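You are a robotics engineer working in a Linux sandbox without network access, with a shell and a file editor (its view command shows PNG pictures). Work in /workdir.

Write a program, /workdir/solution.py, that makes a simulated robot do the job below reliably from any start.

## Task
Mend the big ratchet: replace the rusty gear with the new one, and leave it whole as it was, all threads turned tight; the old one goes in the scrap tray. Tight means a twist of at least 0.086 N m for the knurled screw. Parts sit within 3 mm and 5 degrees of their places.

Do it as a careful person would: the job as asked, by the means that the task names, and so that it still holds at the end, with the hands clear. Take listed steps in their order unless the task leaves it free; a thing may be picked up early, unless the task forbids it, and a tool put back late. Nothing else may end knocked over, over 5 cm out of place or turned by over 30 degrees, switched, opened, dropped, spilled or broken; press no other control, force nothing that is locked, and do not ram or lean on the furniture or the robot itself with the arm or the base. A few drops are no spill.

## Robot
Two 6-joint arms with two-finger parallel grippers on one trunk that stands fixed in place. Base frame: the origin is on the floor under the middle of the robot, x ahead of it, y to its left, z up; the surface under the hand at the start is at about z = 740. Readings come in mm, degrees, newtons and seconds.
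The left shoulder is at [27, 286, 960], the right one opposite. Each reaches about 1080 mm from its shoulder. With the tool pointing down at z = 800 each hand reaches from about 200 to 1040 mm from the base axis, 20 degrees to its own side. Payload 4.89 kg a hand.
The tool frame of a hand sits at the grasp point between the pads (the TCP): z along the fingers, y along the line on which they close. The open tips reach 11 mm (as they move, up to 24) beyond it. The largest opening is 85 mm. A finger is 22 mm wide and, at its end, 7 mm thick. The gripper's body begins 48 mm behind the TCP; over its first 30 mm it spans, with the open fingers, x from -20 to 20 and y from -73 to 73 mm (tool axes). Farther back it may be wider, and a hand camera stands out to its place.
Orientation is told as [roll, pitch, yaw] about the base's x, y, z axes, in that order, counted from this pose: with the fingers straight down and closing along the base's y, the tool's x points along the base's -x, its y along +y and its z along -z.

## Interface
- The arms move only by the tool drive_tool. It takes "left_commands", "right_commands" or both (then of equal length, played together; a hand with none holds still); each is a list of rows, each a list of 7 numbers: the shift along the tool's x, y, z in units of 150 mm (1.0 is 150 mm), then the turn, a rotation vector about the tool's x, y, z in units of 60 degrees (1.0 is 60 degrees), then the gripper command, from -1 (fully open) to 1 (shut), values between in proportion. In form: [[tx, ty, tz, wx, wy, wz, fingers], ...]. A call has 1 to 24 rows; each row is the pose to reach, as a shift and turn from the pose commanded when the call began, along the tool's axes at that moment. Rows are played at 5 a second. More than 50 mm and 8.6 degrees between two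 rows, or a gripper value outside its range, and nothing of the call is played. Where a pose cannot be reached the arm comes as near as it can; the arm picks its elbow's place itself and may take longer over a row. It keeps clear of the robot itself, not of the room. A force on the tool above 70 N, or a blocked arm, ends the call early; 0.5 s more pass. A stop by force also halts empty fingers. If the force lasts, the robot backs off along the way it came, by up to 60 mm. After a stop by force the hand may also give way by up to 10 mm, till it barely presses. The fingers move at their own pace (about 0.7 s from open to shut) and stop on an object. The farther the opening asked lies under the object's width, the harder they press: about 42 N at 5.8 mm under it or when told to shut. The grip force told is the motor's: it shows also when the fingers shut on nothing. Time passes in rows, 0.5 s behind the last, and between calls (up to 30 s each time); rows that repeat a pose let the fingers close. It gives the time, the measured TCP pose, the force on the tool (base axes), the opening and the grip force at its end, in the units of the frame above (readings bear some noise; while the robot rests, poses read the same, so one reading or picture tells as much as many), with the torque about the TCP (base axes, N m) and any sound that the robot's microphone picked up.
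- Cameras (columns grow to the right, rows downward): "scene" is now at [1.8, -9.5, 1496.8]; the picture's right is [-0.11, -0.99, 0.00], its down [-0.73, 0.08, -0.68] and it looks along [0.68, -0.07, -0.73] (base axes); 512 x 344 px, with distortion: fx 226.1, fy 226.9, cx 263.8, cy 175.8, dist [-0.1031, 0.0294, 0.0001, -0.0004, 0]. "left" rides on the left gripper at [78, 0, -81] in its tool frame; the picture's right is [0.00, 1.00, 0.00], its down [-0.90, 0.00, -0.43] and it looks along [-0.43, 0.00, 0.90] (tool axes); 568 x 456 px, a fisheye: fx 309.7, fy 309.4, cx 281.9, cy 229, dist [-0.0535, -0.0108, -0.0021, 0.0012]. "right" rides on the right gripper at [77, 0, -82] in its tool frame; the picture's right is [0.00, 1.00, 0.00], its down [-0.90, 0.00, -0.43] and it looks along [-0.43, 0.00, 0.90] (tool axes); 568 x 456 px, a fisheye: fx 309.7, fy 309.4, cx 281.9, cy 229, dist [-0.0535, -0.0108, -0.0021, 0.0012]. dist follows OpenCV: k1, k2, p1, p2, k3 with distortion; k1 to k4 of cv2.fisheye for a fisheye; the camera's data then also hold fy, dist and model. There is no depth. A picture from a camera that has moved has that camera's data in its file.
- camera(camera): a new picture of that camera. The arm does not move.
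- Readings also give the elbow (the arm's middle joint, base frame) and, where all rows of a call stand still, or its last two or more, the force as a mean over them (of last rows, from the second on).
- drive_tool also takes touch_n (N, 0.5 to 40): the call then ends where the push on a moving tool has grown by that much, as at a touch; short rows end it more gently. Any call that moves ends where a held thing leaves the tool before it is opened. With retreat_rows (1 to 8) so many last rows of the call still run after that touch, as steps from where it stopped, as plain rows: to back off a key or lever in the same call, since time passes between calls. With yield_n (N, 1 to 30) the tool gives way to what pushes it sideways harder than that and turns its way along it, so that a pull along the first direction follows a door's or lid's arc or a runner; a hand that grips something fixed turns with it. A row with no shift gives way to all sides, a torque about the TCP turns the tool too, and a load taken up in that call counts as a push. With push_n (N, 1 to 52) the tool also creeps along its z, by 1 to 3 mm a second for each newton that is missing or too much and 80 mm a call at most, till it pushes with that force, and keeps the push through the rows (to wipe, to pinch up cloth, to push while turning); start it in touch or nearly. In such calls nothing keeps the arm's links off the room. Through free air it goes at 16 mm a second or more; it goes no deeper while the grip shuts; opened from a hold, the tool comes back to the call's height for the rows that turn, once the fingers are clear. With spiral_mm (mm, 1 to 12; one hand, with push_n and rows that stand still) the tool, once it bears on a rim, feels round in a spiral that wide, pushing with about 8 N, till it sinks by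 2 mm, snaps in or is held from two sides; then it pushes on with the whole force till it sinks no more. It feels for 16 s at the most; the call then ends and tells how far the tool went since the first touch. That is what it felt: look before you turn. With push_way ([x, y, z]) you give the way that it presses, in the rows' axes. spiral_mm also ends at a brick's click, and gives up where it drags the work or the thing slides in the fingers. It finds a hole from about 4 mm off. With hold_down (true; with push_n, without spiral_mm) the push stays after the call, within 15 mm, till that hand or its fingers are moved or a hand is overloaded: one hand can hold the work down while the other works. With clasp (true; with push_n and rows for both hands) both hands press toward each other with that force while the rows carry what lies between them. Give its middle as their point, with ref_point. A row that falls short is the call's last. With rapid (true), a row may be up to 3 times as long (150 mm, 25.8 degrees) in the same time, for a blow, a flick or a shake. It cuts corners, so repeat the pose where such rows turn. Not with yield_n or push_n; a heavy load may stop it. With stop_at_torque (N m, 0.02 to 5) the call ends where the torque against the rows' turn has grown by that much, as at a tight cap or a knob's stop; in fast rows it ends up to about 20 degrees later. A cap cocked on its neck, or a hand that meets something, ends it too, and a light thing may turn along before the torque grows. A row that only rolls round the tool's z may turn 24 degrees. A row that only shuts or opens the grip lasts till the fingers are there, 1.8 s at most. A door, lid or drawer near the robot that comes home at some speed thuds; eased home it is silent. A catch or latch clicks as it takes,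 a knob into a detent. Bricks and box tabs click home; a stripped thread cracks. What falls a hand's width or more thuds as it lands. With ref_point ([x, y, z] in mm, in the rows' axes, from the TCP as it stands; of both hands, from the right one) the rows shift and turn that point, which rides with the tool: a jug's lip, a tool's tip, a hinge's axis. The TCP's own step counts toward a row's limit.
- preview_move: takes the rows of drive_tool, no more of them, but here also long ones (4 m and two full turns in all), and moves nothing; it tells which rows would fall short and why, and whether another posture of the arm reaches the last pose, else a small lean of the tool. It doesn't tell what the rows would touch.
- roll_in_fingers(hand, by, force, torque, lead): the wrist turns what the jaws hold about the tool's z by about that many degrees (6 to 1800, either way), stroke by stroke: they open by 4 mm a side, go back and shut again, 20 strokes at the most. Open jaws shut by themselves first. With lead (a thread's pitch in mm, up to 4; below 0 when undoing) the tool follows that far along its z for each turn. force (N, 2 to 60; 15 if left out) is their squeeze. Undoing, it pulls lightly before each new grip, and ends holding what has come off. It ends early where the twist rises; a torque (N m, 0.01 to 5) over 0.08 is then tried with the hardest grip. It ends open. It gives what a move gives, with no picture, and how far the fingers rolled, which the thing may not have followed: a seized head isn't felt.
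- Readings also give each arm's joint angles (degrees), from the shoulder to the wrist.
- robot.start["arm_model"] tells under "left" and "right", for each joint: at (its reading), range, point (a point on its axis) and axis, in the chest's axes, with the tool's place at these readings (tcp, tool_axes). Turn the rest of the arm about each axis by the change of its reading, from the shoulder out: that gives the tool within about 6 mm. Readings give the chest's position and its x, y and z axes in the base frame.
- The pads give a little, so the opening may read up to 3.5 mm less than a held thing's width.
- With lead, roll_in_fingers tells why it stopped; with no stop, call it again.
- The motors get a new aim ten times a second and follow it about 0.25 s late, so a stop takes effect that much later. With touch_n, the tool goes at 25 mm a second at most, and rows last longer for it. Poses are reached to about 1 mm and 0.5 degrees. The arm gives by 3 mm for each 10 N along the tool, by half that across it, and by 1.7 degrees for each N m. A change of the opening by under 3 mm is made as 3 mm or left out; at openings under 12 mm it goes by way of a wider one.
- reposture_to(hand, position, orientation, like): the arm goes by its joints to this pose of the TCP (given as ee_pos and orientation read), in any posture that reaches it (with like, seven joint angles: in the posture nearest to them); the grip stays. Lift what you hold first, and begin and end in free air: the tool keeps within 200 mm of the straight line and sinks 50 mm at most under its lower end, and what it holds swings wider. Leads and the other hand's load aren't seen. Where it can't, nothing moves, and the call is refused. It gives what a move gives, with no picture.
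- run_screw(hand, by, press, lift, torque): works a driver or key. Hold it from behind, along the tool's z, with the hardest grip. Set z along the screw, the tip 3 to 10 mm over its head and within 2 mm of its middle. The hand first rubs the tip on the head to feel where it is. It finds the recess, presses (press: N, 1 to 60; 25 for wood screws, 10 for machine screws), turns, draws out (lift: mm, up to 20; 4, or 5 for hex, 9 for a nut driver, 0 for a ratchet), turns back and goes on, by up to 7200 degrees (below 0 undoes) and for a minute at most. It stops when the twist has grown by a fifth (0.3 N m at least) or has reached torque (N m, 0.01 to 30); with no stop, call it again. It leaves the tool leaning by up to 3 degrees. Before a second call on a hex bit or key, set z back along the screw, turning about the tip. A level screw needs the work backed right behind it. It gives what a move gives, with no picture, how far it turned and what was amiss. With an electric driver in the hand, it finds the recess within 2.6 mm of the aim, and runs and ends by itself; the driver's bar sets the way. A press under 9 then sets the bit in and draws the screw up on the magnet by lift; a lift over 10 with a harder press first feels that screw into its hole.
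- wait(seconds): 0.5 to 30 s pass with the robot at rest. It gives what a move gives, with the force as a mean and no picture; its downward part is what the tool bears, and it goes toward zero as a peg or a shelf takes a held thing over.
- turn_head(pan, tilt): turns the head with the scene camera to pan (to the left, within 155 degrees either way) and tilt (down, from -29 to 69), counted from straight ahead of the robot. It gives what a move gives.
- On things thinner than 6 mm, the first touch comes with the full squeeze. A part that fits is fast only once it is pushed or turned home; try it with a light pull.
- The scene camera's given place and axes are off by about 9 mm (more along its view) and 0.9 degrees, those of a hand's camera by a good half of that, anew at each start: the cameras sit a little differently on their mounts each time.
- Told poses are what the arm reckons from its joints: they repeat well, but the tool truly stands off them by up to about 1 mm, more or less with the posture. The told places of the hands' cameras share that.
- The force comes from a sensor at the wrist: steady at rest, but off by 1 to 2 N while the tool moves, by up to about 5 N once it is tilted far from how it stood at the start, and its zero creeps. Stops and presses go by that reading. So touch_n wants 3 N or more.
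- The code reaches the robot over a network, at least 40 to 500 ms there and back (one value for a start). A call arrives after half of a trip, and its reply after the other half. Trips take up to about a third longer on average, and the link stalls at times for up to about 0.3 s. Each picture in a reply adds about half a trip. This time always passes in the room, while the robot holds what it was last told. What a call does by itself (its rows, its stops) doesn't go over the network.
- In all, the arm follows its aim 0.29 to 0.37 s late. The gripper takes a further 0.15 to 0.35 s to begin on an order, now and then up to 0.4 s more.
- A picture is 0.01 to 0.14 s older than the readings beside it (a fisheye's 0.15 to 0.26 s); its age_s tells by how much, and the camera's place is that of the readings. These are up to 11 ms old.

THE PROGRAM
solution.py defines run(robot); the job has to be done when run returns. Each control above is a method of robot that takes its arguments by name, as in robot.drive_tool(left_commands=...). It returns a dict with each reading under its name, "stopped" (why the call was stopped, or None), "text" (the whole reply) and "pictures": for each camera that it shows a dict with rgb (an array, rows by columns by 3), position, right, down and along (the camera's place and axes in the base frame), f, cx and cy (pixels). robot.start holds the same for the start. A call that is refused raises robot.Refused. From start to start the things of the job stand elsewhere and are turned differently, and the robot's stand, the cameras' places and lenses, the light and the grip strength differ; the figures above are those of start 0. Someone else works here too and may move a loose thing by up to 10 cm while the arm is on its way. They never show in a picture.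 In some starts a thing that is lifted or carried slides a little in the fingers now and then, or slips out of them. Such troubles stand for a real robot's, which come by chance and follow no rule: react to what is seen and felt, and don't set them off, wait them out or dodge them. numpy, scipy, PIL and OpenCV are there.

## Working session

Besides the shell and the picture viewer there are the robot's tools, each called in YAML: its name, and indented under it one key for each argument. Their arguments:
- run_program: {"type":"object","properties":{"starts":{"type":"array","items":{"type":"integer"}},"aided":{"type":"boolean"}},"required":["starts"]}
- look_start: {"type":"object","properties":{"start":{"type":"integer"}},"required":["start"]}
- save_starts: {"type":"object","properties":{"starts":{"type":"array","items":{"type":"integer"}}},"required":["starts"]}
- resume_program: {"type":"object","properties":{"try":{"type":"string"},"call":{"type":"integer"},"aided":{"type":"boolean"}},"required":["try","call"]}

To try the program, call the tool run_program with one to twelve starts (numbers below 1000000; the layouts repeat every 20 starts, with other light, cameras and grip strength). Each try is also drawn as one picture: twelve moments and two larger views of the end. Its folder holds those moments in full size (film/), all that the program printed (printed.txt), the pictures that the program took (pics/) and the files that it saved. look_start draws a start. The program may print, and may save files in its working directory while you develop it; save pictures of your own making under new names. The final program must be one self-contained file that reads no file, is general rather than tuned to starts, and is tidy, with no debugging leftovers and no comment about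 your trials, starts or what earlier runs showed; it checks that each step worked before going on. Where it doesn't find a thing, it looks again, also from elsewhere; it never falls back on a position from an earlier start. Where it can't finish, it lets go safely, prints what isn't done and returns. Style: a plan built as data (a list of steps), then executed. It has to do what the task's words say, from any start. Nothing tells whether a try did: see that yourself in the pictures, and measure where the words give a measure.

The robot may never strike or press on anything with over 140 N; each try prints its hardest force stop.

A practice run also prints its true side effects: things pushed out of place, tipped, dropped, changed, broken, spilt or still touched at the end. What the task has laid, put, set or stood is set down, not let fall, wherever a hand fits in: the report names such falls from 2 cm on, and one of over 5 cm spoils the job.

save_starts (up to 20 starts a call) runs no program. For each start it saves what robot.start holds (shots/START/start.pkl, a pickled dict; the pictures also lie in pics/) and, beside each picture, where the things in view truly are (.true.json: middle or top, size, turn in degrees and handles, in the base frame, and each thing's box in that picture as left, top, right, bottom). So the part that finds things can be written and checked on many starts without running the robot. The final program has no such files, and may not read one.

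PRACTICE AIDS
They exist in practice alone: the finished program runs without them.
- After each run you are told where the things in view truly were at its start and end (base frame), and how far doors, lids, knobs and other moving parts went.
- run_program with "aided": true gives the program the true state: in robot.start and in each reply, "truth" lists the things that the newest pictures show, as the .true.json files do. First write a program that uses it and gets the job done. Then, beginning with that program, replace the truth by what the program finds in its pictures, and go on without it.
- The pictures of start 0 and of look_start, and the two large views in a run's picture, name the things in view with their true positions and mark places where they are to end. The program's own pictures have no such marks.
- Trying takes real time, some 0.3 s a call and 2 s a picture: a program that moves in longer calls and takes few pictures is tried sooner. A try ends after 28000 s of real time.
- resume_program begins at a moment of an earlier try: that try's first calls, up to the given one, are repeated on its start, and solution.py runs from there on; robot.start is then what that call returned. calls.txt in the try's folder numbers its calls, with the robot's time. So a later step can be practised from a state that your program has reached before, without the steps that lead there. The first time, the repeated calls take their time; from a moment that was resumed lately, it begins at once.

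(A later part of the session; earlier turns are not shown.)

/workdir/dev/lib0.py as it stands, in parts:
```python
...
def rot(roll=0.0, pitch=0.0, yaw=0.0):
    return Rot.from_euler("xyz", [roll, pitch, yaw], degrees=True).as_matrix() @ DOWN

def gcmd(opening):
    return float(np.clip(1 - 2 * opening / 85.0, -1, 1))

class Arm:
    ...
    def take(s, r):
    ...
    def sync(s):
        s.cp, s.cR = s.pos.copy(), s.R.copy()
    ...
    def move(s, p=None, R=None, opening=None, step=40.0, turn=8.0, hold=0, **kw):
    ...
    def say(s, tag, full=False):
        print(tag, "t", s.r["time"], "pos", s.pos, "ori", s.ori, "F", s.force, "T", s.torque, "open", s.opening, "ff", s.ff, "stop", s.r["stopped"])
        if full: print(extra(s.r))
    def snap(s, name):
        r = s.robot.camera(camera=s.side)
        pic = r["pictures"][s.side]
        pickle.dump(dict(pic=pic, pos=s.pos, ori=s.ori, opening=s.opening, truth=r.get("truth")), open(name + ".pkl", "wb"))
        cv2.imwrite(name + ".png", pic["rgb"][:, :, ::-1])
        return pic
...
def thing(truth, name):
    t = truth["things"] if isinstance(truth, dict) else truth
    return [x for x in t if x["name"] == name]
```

run_program:
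  starts: [4]
  aided: true

```text
start 4: the program ran to its end; ended at 32 s after 26 calls; force stops 0; side effects: none; picture: runs/003_start4/film.png
truly, at the start (base frame, mm): new gear middle [579.0, -31.0, 771.0], turned 129.0 degrees; ratchet cover middle [680.0, -77.0, 797.0], turned -90.0 degrees; knurled screw middle [680.0, -93.0, 796.0], turned -90.0 degrees; knurled screw middle [680.0, -130.0, 796.0], turned -90.0 degrees; rusty gear middle [680.0, -40.0, 794.0], turned -90.0 degrees; scrap top [698.0, 128.0, 744.0], turned -92.0 degrees; scrap tray middle [698.0, 128.0, 756.0], turned -92.0 degrees; screw block middle [565.0, -290.0, 750.0], turned -90.0 degrees; leaflet middle [921.0, -196.0, 873.0], turned -90.0 degrees; gear block middle [555.0, -170.0, 746.0], turned -90.0 degrees
truly, at the end (base frame, mm): new gear middle [579.0, -31.0, 771.0], turned 129.0 degrees; ratchet cover middle [680.0, -77.0, 797.0], turned -90.0 degrees; knurled screw middle [680.0, -93.0, 796.0], turned -90.0 degrees; knurled screw middle [680.0, -130.0, 796.0], turned -90.0 degrees; rusty gear middle [680.0, -40.0, 794.0], turned -90.0 degrees; scrap top [698.0, 128.0, 744.0], turned -92.0 degrees; gear block middle [555.0, -170.0, 746.0], turned -90.0 degrees; screw block middle [565.0, -290.0, 750.0], turned -90.0 degrees; scrap tray middle [698.0, 128.0, 756.0], turned -92.0 degrees; leaflet middle [921.0, -196.0, 873.0], turned -90.0 degrees
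e: [0.06, 0.04, 0.01]
left_opening: 85.2
left_finger_force: 0.1
left_joint angles: [6.9, 16.3, 0.0, 81.3, 97.7, 90.0, 7.0]
left_elbow: [177.9, 399.1, 1368.1]
right_ee_pos: [599.9, -100.0, 999.5]
right_orientation: [-0.2, 0.1, 0.1]
right_contact_force: [0.1, 0.0, 0.2]
right_ft_torque: [0.02, 0.0, -0.01]
right_opening: 85.2
right_finger_force: 0.2
right_joint angles: [18.4, 19.3, 0.0, 88.4, 107.6, 90.2, 18.3]
right_elbow: [191.0, -369.0, 1361.0]
right joints allow a turn about the tool's z of: [150.0, -190.0]
chest position: [0.1, -0.2, 960.0]
chest axes: [[1.0, 0.0, 0.0], [0.0, 1.0, 0.0], [0.0, 0.0, 1.0]]
head pan, tilt: [-4.5, 48.1]
dict_keys(['stopped', 'text', 'time', 'left_ee_pos', 'left_orientation', 'left_contact_force', 'left_ft_torque', 'left_opening', 'left_finger_force', 'left_joint angles', 'left_elbow', 'right_ee_pos', 'right_orientation', 'right_contact_force', 'right_ft_torque', 'right_opening', 'right_finger_force', 'right_joint angles', 'right_elbow', "right joints allow a turn about the tool's z of", 'chest position', 'chest axes', 'head pan, tilt', 'truth', 'pictures']) dict_keys([])
leaf t 3.7 pos [ 760.3 -196.9 1018. ] ori [-0.1, -29.9, 0.1] F [ 1.9  0.5 -0.6] T [-0.04  0.17 -0.06] open 85.2 ff 0.1 stop None
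leaf t 5.2 pos [ 843.6 -196.2 1001.3] ori [-0.1, -29.9, 0.2] F [ 1.2  0.4 -0.7] T [-0.03  0.06 -0.08] open 85.2 ff 0.1 stop None
leaf t 7.7 pos [ 842.9 -300.1 1001.7] ori [-0.1, -30.1, 0.1] F [ 1.4  0.5 -0.6] T [-0.05  0.1  -0.08] open 85.2 ff 0.0 stop None
leaf t 10.7 pos [ 843.6  -91.8 1002. ] ori [-0.1, -30.1, 0.1] F [ 1.7  0.5 -0.8] T [-0.04  0.13 -0.07] open 85.2 ff 0.1 stop None
leaf t 12.3 pos [826.7 -90.9 913.8] ori [-0.1, -15.1, 0.0] F [ 1.2  0.1 -0.2] T [-0.01  0.16 -0.02] open 85.2 ff 0.0 stop None
v t 17.7 pos [686.3 -80.3 864.4] ori [-0.2, 0.1, 0.1] F [-0.2 -0.1  0.2] T [ 0.03 -0.03 -0.03] open 85.2 ff 0.0 stop None
v t 19.6 pos [715.1 -80.7 855.5] ori [0.1, 25.5, 0.2] F [-1.  -1.   0.8] T [ 0.1  -0.16 -0.04] open 85.2 ff 0.1 stop None
v t 22.2 pos [657.1 -80.9 861.5] ori [0.1, -24.8, 0.2] F [ 1.3  0.4 -0.4] T [-0.04  0.1  -0.06] open 85.2 ff 0.0 stop None
v t 26.1 pos [581.6 -31.7 855.5] ori [0.0, -0.1, -0.3] F [ 0.1 -0.1  0.5] T [ 0.03  0.   -0.02] open 85.2 ff 0.0 stop None
v t 27.9 pos [549.5 -31.4 850.2] ori [0.1, -24.9, 0.1] F [ 1.6  0.  -0.3] T [ 0.02  0.17 -0.05] open 85.2 ff 0.0 stop None
v t 29.9 pos [ 562.1 -230.9  836.1] ori [0.2, -0.2, 0.1] F [-0.2  0.5 -0.2] T [-0.06 -0.02 -0.03] open 85.2 ff 0.0 stop None
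```

```bash
cd /workdir; ls -R runs/003_start4 | head -60; cat runs/003_start4/calls.txt | head; cat > dev/mont.py <<'EOF'
import sys,cv2,numpy as np
# mont.py out cols scale rot180 files...
out,cols,sc,r180=sys.argv[1],int(sys.argv[2]),float(sys.argv[3]),int(sys.argv[4])
ims=[]
for f in sys.argv[5:]:
    im=cv2.imread(f)
    if r180: im=im[::-1,::-1]
    im=cv2.resize(im,None,fx=sc,fy=sc,interpolation=cv2.INTER_CUBIC)
    im=(255*(im/255.)**0.75).astype(np.uint8)
    cv2.putText(im,f.split('/')[-1],(5,15),0,0.5,(0,255,255),1)
    ims.append(im)
while len(ims)%cols: ims.append(np.zeros_like(ims[0]))
cv2.imwrite(out,np.vstack([np.hstack(ims[i:i+cols]) for i in range(0,len(ims),cols)]))
EOF
cd runs/003_start4; python3 ../../dev/mont.py ../../pics/m.png 2 1.6 1 leaf0.png leaf2.png leaf3.png leaf4.png;  python3 ../../dev/mont.py ../../pics/m2.png 3 1.2 1 head?.png new?.png blocks0.png
```

```text
runs/003_start4:
blocks0.pkl
blocks0.png
calls.txt
film
film.png
head0.pkl
head0.png
head1.pkl
head1.png
head2.pkl
head2.png
leaf0.pkl
leaf0.png
leaf1.pkl
leaf1.png
leaf2.pkl
leaf2.png
leaf3.pkl
leaf3.png
leaf4.pkl
leaf4.png
new0.pkl
new0.png
new1.pkl
new1.png
pics
printed.txt
solution.py

runs/003_start4/film:
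00_0s.png
01_5s.png
02_5s.png
03_11s.png
04_11s.png
05_18s.png
06_18s.png
07_25s.png
08_25s.png
09_30s.png
10_30s.png
11_32s.png

runs/003_start4/pics:
000_left.json
000_left.png
000_right.json
000_right.png
000_scene.json
000_scene.png
003_right.json
003_right.png
006_right.json
006_right.png
008_right.json
008_right.png
011_right.json
011_right.png
013_right.json
1 1.9 s drive_tool
2 3.7 s drive_tool
3 3.8 s camera
4 5.2 s drive_tool
5 5.4 s camera
6 7.7 s drive_tool
7 7.8 s camera
8 10.7 s drive_tool
9 10.8 s camera
10 12.3 s drive_tool
```

View /workdir/pics/m.png

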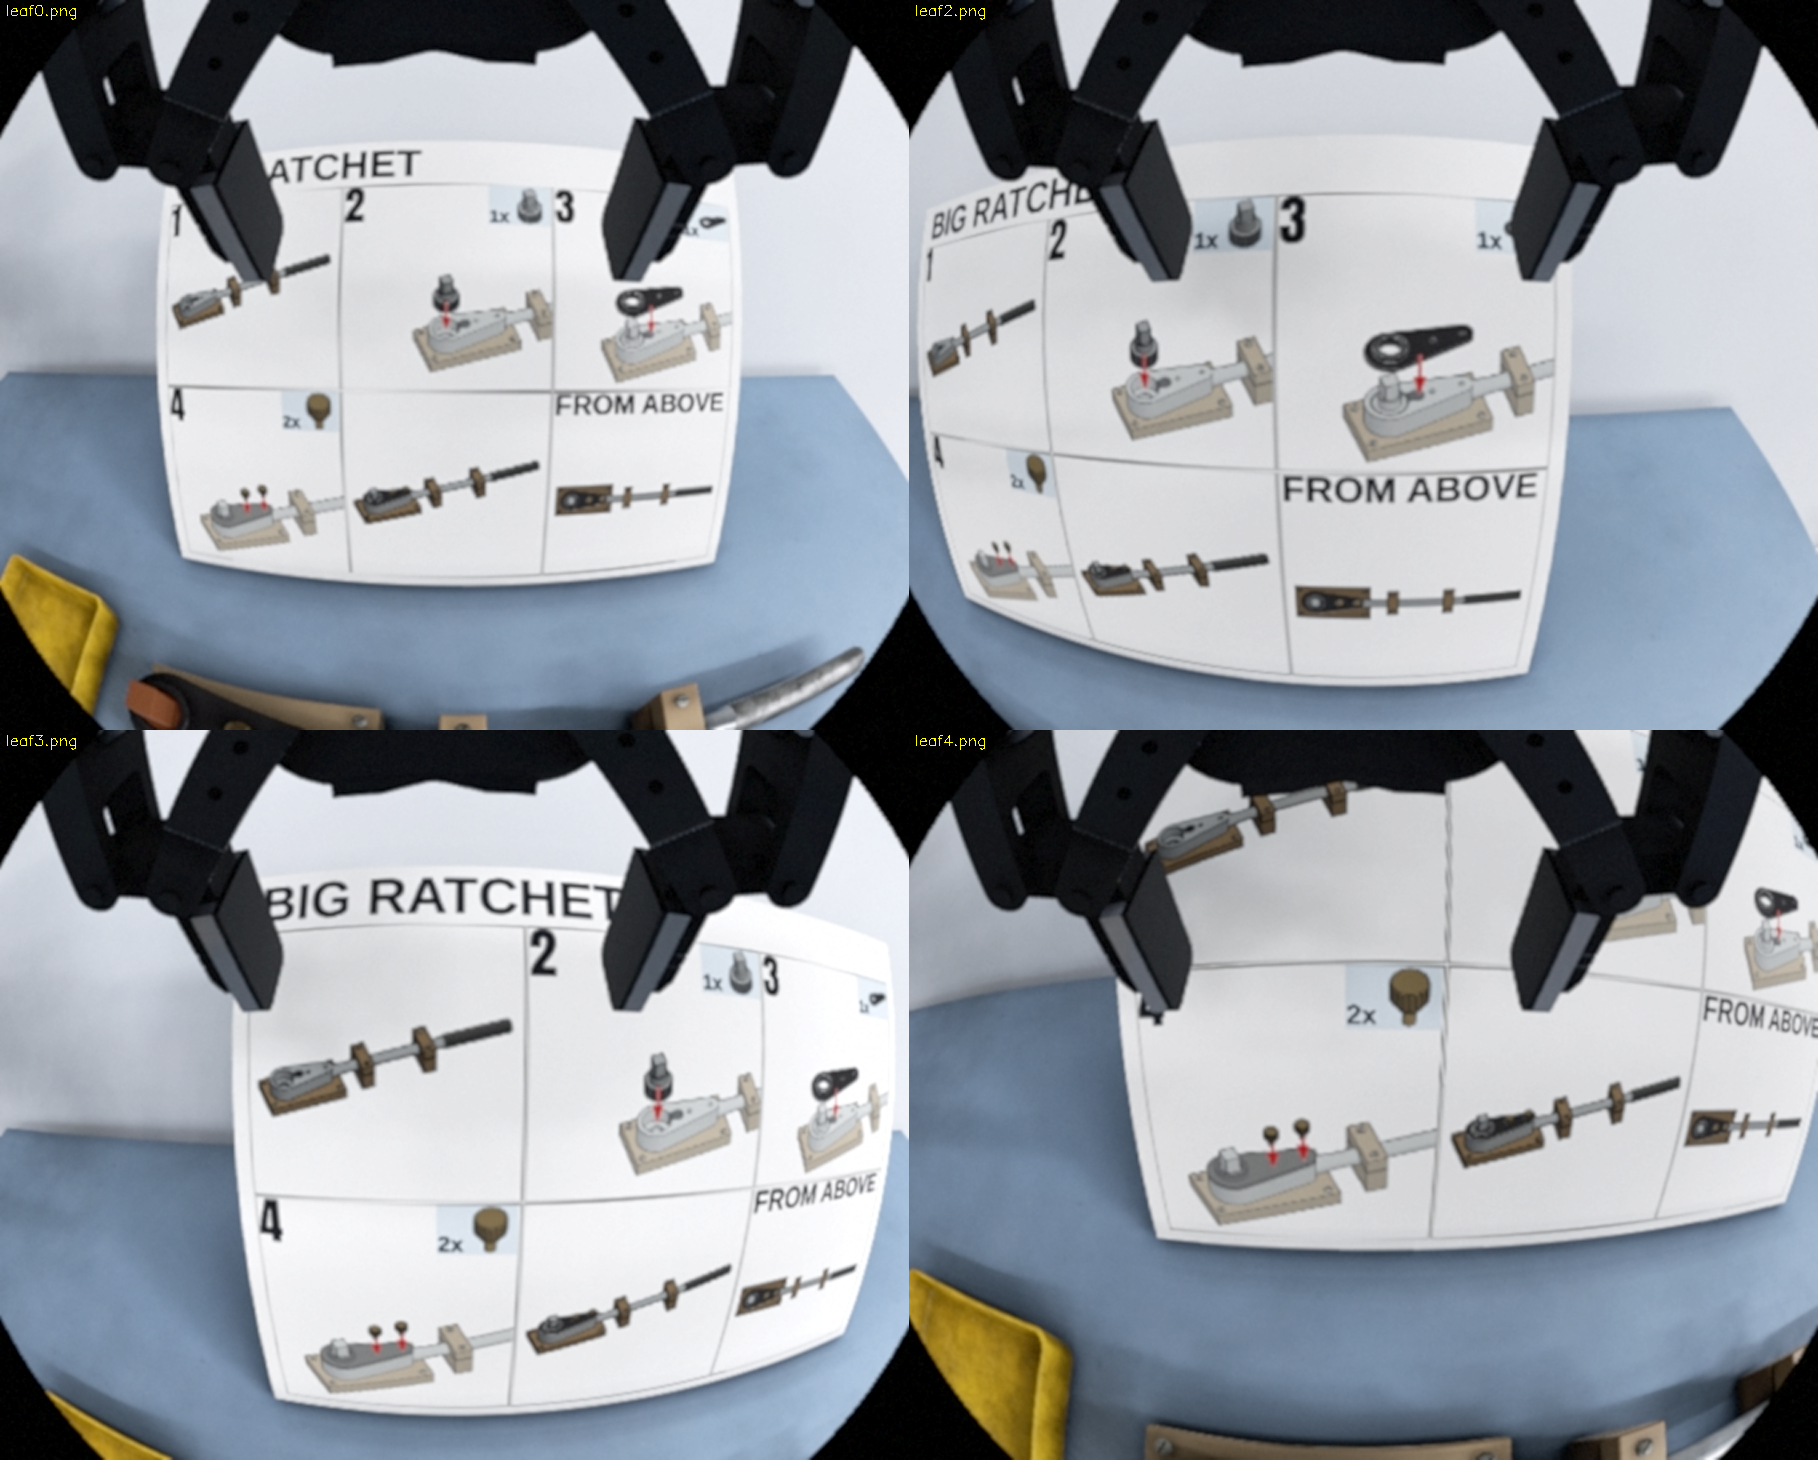

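View /workdir/pics/m2.png

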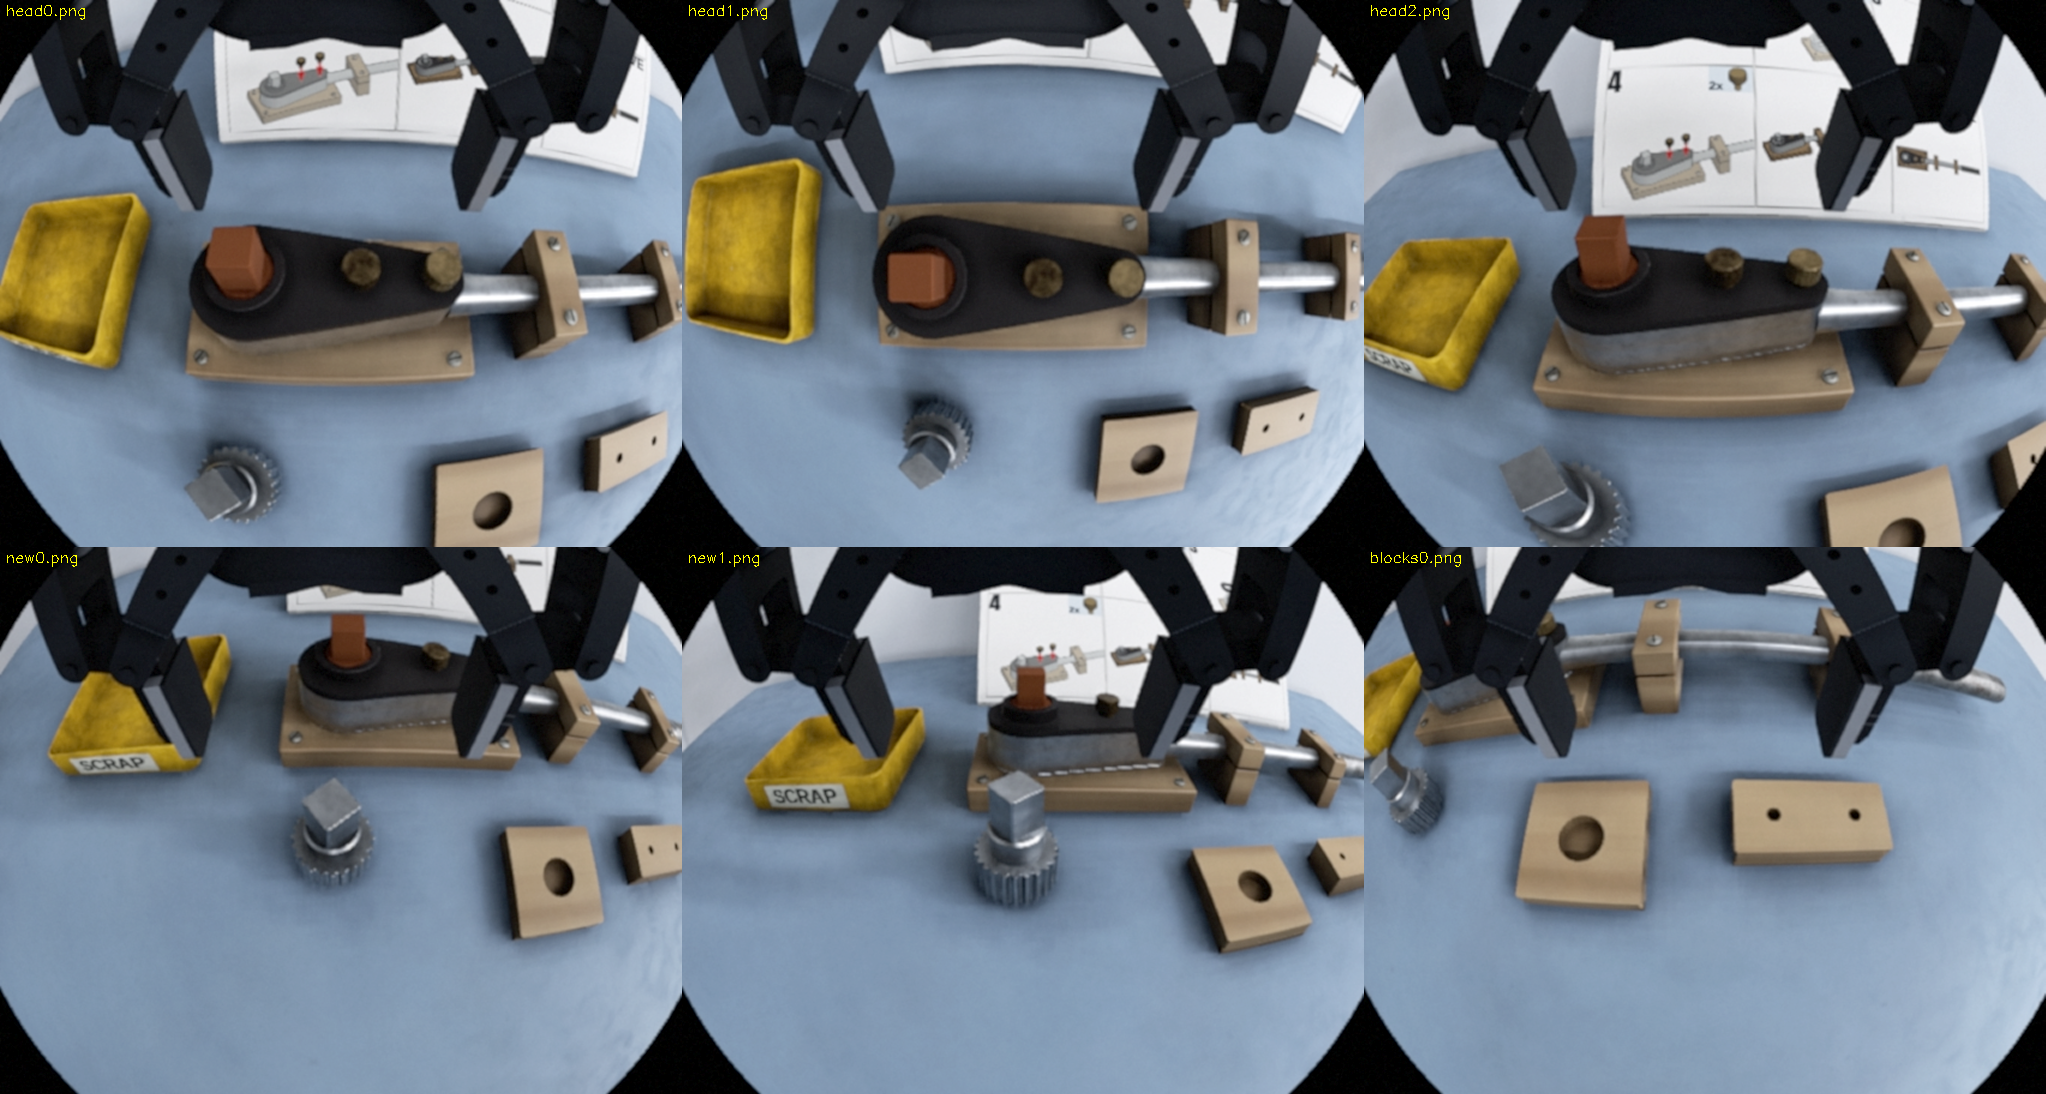

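```bash
cd /workdir/dev; cat > e2.py <<'EOF'
def run(robot):
    a = Arm(robot, "right")
    a.move([450, -100, 850], rot())
    for op in (85, 60, 45, 30, 17, 0):
        a.move([450, -100, 775], opening=op, hold=4)
        r = a.move([450, -100, 745], step=3, touch_n=4); a.say("touch %d" % op, True)
        a.move([450, -100, 775]); a.say("up")
    a.move([450, -100, 880])
    a.move([680, -112, 880])
    a.move([680, -112, 830], hold=2)
    a.move([680, -112, 805], step=3, touch_n=4); a.say("touch cover", True)
    a.move([680, -112, 840])
    a.move([680, -130, 840], hold=2)
    a.move([680, -130, 820], step=3, touch_n=4); a.say("touch screw", True)
    a.move([680, -130, 850])
    a.move([680, -130, 850], rot(0,0,0), opening=28, hold=4)
    a.snap("above")
    a.move([680, -130, 823], step=5, hold=2); a.say("at screw"); a.snap("at")
    r = robot.roll_in_fingers(hand="right", by=-720, lead=-1.0, force=30); a.take(r); a.sync(); a.say("roll", True); a.snap("r1")
    print(r["text"])
EOF
cat lib0.py e2.py > ../solution.py
```

```text
(no output)
```

run_program:
  starts: [4]
  aided: true

```text
start 4: the program ran to its end; ended at 115 s after 33 calls; force stops 0; side effects: none; picture: runs/004_start4/film.png
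truly, at the start (base frame, mm): new gear middle [579.0, -31.0, 771.0], turned 129.0 degrees; ratchet cover middle [680.0, -77.0, 797.0], turned -90.0 degrees; knurled screw middle [680.0, -93.0, 796.0], turned -90.0 degrees; knurled screw middle [680.0, -130.0, 796.0], turned -90.0 degrees; rusty gear middle [680.0, -40.0, 794.0], turned -90.0 degrees; scrap top [698.0, 128.0, 744.0], turned -92.0 degrees; scrap tray middle [698.0, 128.0, 756.0], turned -92.0 degrees; screw block middle [565.0, -290.0, 750.0], turned -90.0 degrees; leaflet middle [921.0, -196.0, 873.0], turned -90.0 degrees; gear block middle [555.0, -170.0, 746.0], turned -90.0 degrees
truly, at the end (base frame, mm): new gear middle [579.0, -31.0, 771.0], turned 129.0 degrees; ratchet cover middle [680.0, -77.0, 797.0], turned -90.0 degrees; knurled screw middle [680.0, -93.0, 796.0], turned -90.0 degrees; knurled screw middle [680.0, -130.0, 798.0], turned -90.0 degrees; rusty gear middle [680.0, -40.0, 794.0], turned -90.0 degrees; scrap top [698.0, 128.0, 744.0], turned -92.0 degrees; gear block middle [555.0, -170.0, 746.0], turned -90.0 degrees; screw block middle [565.0, -290.0, 750.0], turned -90.0 degrees; leaflet middle [921.0, -196.0, 873.0], turned -90.0 degrees; scrap tray middle [698.0, 128.0, 756.0], turned -92.0 degrees
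t joints allow a turn about the tool's z of: [150.0, -200.0] | stopped in row 6 (right hand): the force on the tool changed by as much as was asked; the commanded pose now lies on the row's line, as far along as the tool got
up t 33.7 pos [ 450.4 -100.7  774.9] ori [0.0, 0.0, 0.1] F [ 0.3 -0.1 -0.1] T [ 0.02  0.04 -0.03] open 0.0 ff 27.8 stop None
touch cover t 39.9 pos [ 679.7 -112.2  826. ] ori [0.0, 0.0, 0.1] F [0.2 0.3 1. ] T [-0.02  0.03 -0.01] open 0.0 ff 27.1 stop stopped in row 4 (right hand): the force on the tool changed by as much as was asked; the commanded pose now lies on the row's line, as far along as the tool got
right joints allow a turn about the tool's z of: [160.0, -190.0] | stopped in row 4 (right hand): the force on the tool changed by as much as was asked; the commanded pose now lies on the row's line, as far along as the tool got
touch screw t 44.0 pos [ 680.9 -130.3  832. ] ori [0.0, 0.0, 0.1] F [-0.3  0.   0.6] T [ 0.02  0.02 -0.02] open 0.0 ff 27.3 stop stopped in row 6 (right hand): the force on the tool changed by as much as was asked; the commanded pose now lies on the row's line, as far along as the tool got
right joints allow a turn about the tool's z of: [160.0, -180.0] | stopped in row 6 (right hand): the force on the tool changed by as much as was asked; the commanded pose now lies on the row's line, as far along as the tool got
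at screw t 49.2 pos [ 679.2 -130.3  823. ] ori [0.0, 0.0, 0.1] F [0.1 0.1 0.4] T [-0.01 -0.01 -0.02] open 27.9 ff 0.0 stop None
roll t 114.8 pos [ 679.6 -129.8  826.4] ori [-0.2, -0.6, -0.5] F [0.2 0.  0. ] T [ 0.    0.02 -0.02] open 25.7 ff 0.0 stop None
fingers rolled: -720.0 | strokes: 6
time: 114.8
left_ee_pos: [647.6, 213.7, 1073.4]
left_orientation: [0.0, 0.0, 0.0]
left_contact_force: [-0.3, -0.8, -0.2]
left_mean force: [-0.43, -1.03, -0.39]
left_ft_torque: [0.12, -0.03, 0.0]
left_opening: 85.2
left_finger_force: 0.1
left_joint angles: [6.9, 16.3, 0.0, 81.3, 97.7, 90.0, 7.0]
left_elbow: [177.9, 399.1, 1368.1]
right_ee_pos: [679.6, -129.8, 826.4]
right_orientation: [-0.2, -0.6, -0.5]
right_contact_force: [0.2, 0.0, 0.0]
right_mean force: [0.08, 0.13, 0.0]
right_ft_torque: [0.0, 0.02, -0.02]
right_opening: 25.7
right_finger_force: 0.0
right_joint angles: [13.9, 36.7, 0.0, 89.8, 127.1, 90.4, 14.4]
right_elbow: [305.1, -352.0, 1300.9]
chest position: [0.1, -0.2, 960.0]
chest axes: [[1.0, 0.0, 0.0], [0.0, 1.0, 0.0], [0.0, 0.0, 1.0]]
head pan, tilt: [-4.4, 48.1]
fingers rolled: -720.0
strokes: 6
```

```bash
cd /workdir/runs/004_start4; grep -v '^right joints' printed.txt | cut -c1-170 | head -20; tail -8 calls.txt; python3 ../../dev/mont.py ../../pics/m.png 3 1.1 1 above.png at.png r1.png
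```

```text
touch 85 t 7.3 pos [ 450.1 -100.4  750.2] ori [-0.1, 0.1, 0.1] F [0.  0.5 0.9] T [-0.05 -0.02  0.  ] open 85.2 ff 0.9 stop stopped in row 10 (right hand): the force on th
up t 8.3 pos [ 450.2 -100.2  774.9] ori [0.0, 0.0, 0.1] F [ 0.2 -0.1  0.1] T [ 0.02  0.03 -0.01] open 85.2 ff 0.0 stop None
touch 60 t 12.6 pos [450.4 -99.9 758.3] ori [-0.1, 0.1, 0.1] F [-0.2 -0.1  1.3] T [ 0.02 -0.01 -0.01] open 60.5 ff 0.2 stop stopped in row 8 (right hand): the force on th
up t 13.6 pos [ 449.9 -100.1  775.4] ori [0.0, 0.0, 0.1] F [ 0.   0.2 -0.3] T [-0.02  0.   -0.03] open 60.5 ff 0.1 stop None
touch 45 t 17.7 pos [ 450.  -100.3  761.1] ori [-0.1, 0.1, 0.1] F [ 0.3 -0.1  1. ] T [ 0.04  0.01 -0.01] open 45.3 ff 0.0 stop stopped in row 7 (right hand): the force on
up t 18.6 pos [ 449.9 -100.2  774.8] ori [0.0, 0.0, 0.1] F [ 0.1 -0.1 -0.4] T [ 0.02  0.01 -0.03] open 45.3 ff 0.1 stop None
touch 30 t 22.6 pos [ 449.7 -100.3  763.1] ori [-0.1, 0.1, 0.1] F [0.4 0.1 0.8] T [-0.01  0.03  0.01] open 30.4 ff 0.1 stop stopped in row 6 (right hand): the force on th
up t 23.6 pos [449.6 -99.4 774.3] ori [0.0, 0.0, 0.1] F [ 0.1  0.1 -0.3] T [ 0.    0.   -0.01] open 30.4 ff 0.1 stop None
touch 17 t 27.6 pos [449.7 -99.2 763.6] ori [-0.1, 0.0, 0.1] F [0.4 0.  0.5] T [0.01 0.03 0.  ] open 17.1 ff 0.0 stop stopped in row 6 (right hand): the force on the tool
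up t 28.5 pos [ 450.7 -100.5  775.2] ori [0.0, 0.0, 0.1] F [ 0.3  0.  -0.2] T [-0.01  0.03 -0.03] open 17.1 ff 0.1 stop None
touch 0 t 32.8 pos [ 450.2 -100.5  763.3] ori [0.0, 0.0, 0.1] F [0.3 0.3 0.7] T [ 0.02  0.02 -0.02] open 0.0 ff 27.0 stop stopped in row 6 (right hand): the force on the 
up t 33.7 pos [ 450.4 -100.7  774.9] ori [0.0, 0.0, 0.1] F [ 0.3 -0.1 -0.1] T [ 0.02  0.04 -0.03] open 0.0 ff 27.8 stop None
touch cover t 39.9 pos [ 679.7 -112.2  826. ] ori [0.0, 0.0, 0.1] F [0.2 0.3 1. ] T [-0.02  0.03 -0.01] open 0.0 ff 27.1 stop stopped in row 4 (right hand): the force on 
touch screw t 44.0 pos [ 680.9 -130.3  832. ] ori [0.0, 0.0, 0.1] F [-0.3  0.   0.6] T [ 0.02  0.02 -0.02] open 0.0 ff 27.3 stop stopped in row 6 (right hand): the force 
at screw t 49.2 pos [ 679.2 -130.3  823. ] ori [0.0, 0.0, 0.1] F [0.1 0.1 0.4] T [-0.01 -0.01 -0.02] open 27.9 ff 0.0 stop None
roll t 114.8 pos [ 679.6 -129.8  826.4] ori [-0.2, -0.6, -0.5] F [0.2 0.  0. ] T [ 0.    0.02 -0.02] open 25.7 ff 0.0 stop None
fingers rolled: -720.0 | strokes: 6
time: 114.8
left_ee_pos: [647.6, 213.7, 1073.4]
left_orientation: [0.0, 0.0, 0.0]
26 44.0 s drive_tool
27 44.9 s drive_tool
28 46.7 s drive_tool
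29 46.8 s camera
30 49.2 s drive_tool
31 49.3 s camera
32 114.8 s roll_in_fingers
33 114.9 s camera
```

View /workdir/pics/m.png

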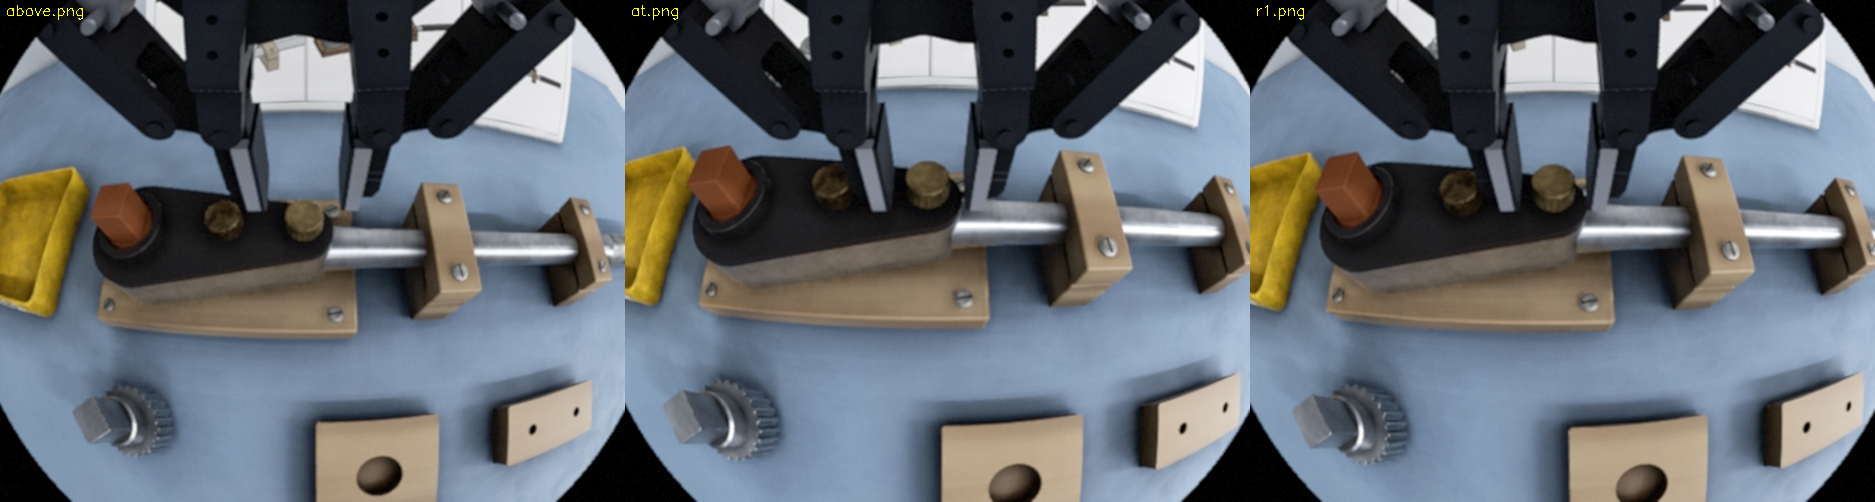

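```bash
cd /workdir/dev; cat > e3.py <<'EOF'
def tr(a, *names):
    r = a.robot.camera(camera=a.side)
    for n in names:
        for t in thing(r["truth"], n): print("   ", n, t["centre"], t["yaw"], t["tilt"], t["foot_top_z"])
def run(robot):
    a = Arm(robot, "right")
    for k in range(4):
        r = robot.roll_in_fingers(hand="right", by=-1080, lead=-1.0, force=30); a.take(r); a.sync(); a.say("roll", True); a.snap("r%d" % k)
        tr(a, "knurled screw")
        if a.ff > 3: break
    a.g = gcmd(10)
    a.move(a.cp + [0, 0, 20], step=5); a.say("lift"); a.snap("lift"); tr(a, "knurled screw")
    a.move([680, -130, 880], rot()); a.snap("lift2"); tr(a, "knurled screw")
    a.move([565, -270, 880]); 
    a.move([565, -270, 820], hold=2); a.snap("overblock"); tr(a, "knurled screw")
EOF
cat lib0.py e3.py > ../solution.py
```

```text
(no output)
```

resume_program:
  try: "004_start4"
  call: 33
  aided: true

```text
start 4: the program ran to its end; ended at 227 s after 17 calls; force stops 0; side effects: ra screw1 is still touched; picture: runs/005_start4/film.png
truly, at the start (base frame, mm): new gear middle [579.0, -31.0, 771.0], turned 129.0 degrees; ratchet cover middle [680.0, -77.0, 797.0], turned -90.0 degrees; knurled screw middle [680.0, -93.0, 796.0], turned -90.0 degrees; knurled screw middle [680.0, -130.0, 796.0], turned -90.0 degrees; rusty gear middle [680.0, -40.0, 794.0], turned -90.0 degrees; scrap top [698.0, 128.0, 744.0], turned -92.0 degrees; scrap tray middle [698.0, 128.0, 756.0], turned -92.0 degrees; screw block middle [565.0, -290.0, 750.0], turned -90.0 degrees; leaflet middle [921.0, -196.0, 873.0], turned -90.0 degrees; gear block middle [555.0, -170.0, 746.0], turned -90.0 degrees
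truly, at the end (base frame, mm): new gear middle [579.0, -31.0, 771.0], turned 129.0 degrees; ratchet cover middle [680.0, -77.0, 797.0], turned -90.0 degrees; knurled screw middle [680.0, -93.0, 796.0], turned -90.0 degrees; knurled screw middle [565.0, -270.0, 791.0], turned -90.0 degrees; rusty gear middle [680.0, -40.0, 794.0], turned -90.0 degrees; scrap top [698.0, 128.0, 744.0], turned -92.0 degrees; screw block middle [565.0, -290.0, 750.0], turned -90.0 degrees; gear block middle [555.0, -170.0, 746.0], turned -90.0 degrees; scrap tray middle [698.0, 128.0, 756.0], turned -92.0 degrees; leaflet middle [921.0, -196.0, 873.0], turned -90.0 degrees
roll t 182.5 pos [ 679.  -130.1  829.6] ori [-0.7, 0.6, 169.4] F [0.4 0.  0. ] T [ 0.01  0.05 -0.01] open 25.7 ff 0.0 stop None
fingers rolled: -890.0 | strokes: 6
    knurled screw [680.0, -93.0, 796.0] -90.0 0 [784.0, 809.0]
    knurled screw [680.0, -130.0, 801.0] 79.0 0 [788.0, 813.0]
roll t 214.5 pos [ 679.2 -129.8  835.6] ori [-0.8, 0.3, 169.5] F [ 0.1  0.2 -0.3] T [-0.03  0.   -0.02] open 16.7 ff 36.8 stop it has come off its thread and is still held
fingers rolled: -360.0 | strokes: 3 | stopped: it has come off its thread and is still held
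    knurled screw [680.0, -93.0, 796.0] -90.0 0 [784.0, 809.0]
    knurled screw [680.0, -130.0, 807.0] 79.0 1 [794.0, 819.0]
lift t 216.4 pos [ 678.9 -129.9  855.9] ori [-0.8, 0.3, 169.5] F [ 0.1 -0.2 -0.4] T [ 0.04  0.02 -0.02] open 16.7 ff 22.7 stop None
    knurled screw [680.0, -93.0, 796.0] -90.0 0 [784.0, 809.0]
    knurled screw [680.0, -130.0, 827.0] 79.0 1 [814.0, 840.0]
    knurled screw [680.0, -93.0, 796.0] -90.0 0 [784.0, 809.0]
    knurled screw [680.0, -130.0, 851.0] -90.0 1 [839.0, 864.0]
    knurled screw [680.0, -93.0, 796.0] -90.0 0 [784.0, 809.0]
    knurled screw [565.0, -270.0, 791.0] -90.0 1 [779.0, 804.0]
```

```bash
cd /workdir/runs/005_start4; cat calls.txt | tail -20; python3 ../../dev/mont.py ../../pics/m.png 2 1.5 1 r1.png lift.png lift2.png overblock.png
```

```text
31 49.3 s camera
32 114.8 s roll_in_fingers
33 114.9 s camera
34 182.5 s roll_in_fingers
35 182.6 s camera
36 182.8 s camera
37 214.5 s roll_in_fingers
38 214.6 s camera
39 214.8 s camera
40 216.4 s drive_tool
41 216.6 s camera
42 216.8 s camera
43 221.6 s drive_tool
44 222.7 s drive_tool
45 222.9 s camera
46 223.1 s camera
47 224.9 s drive_tool
48 226.4 s drive_tool
49 226.6 s camera
50 226.8 s camera
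```

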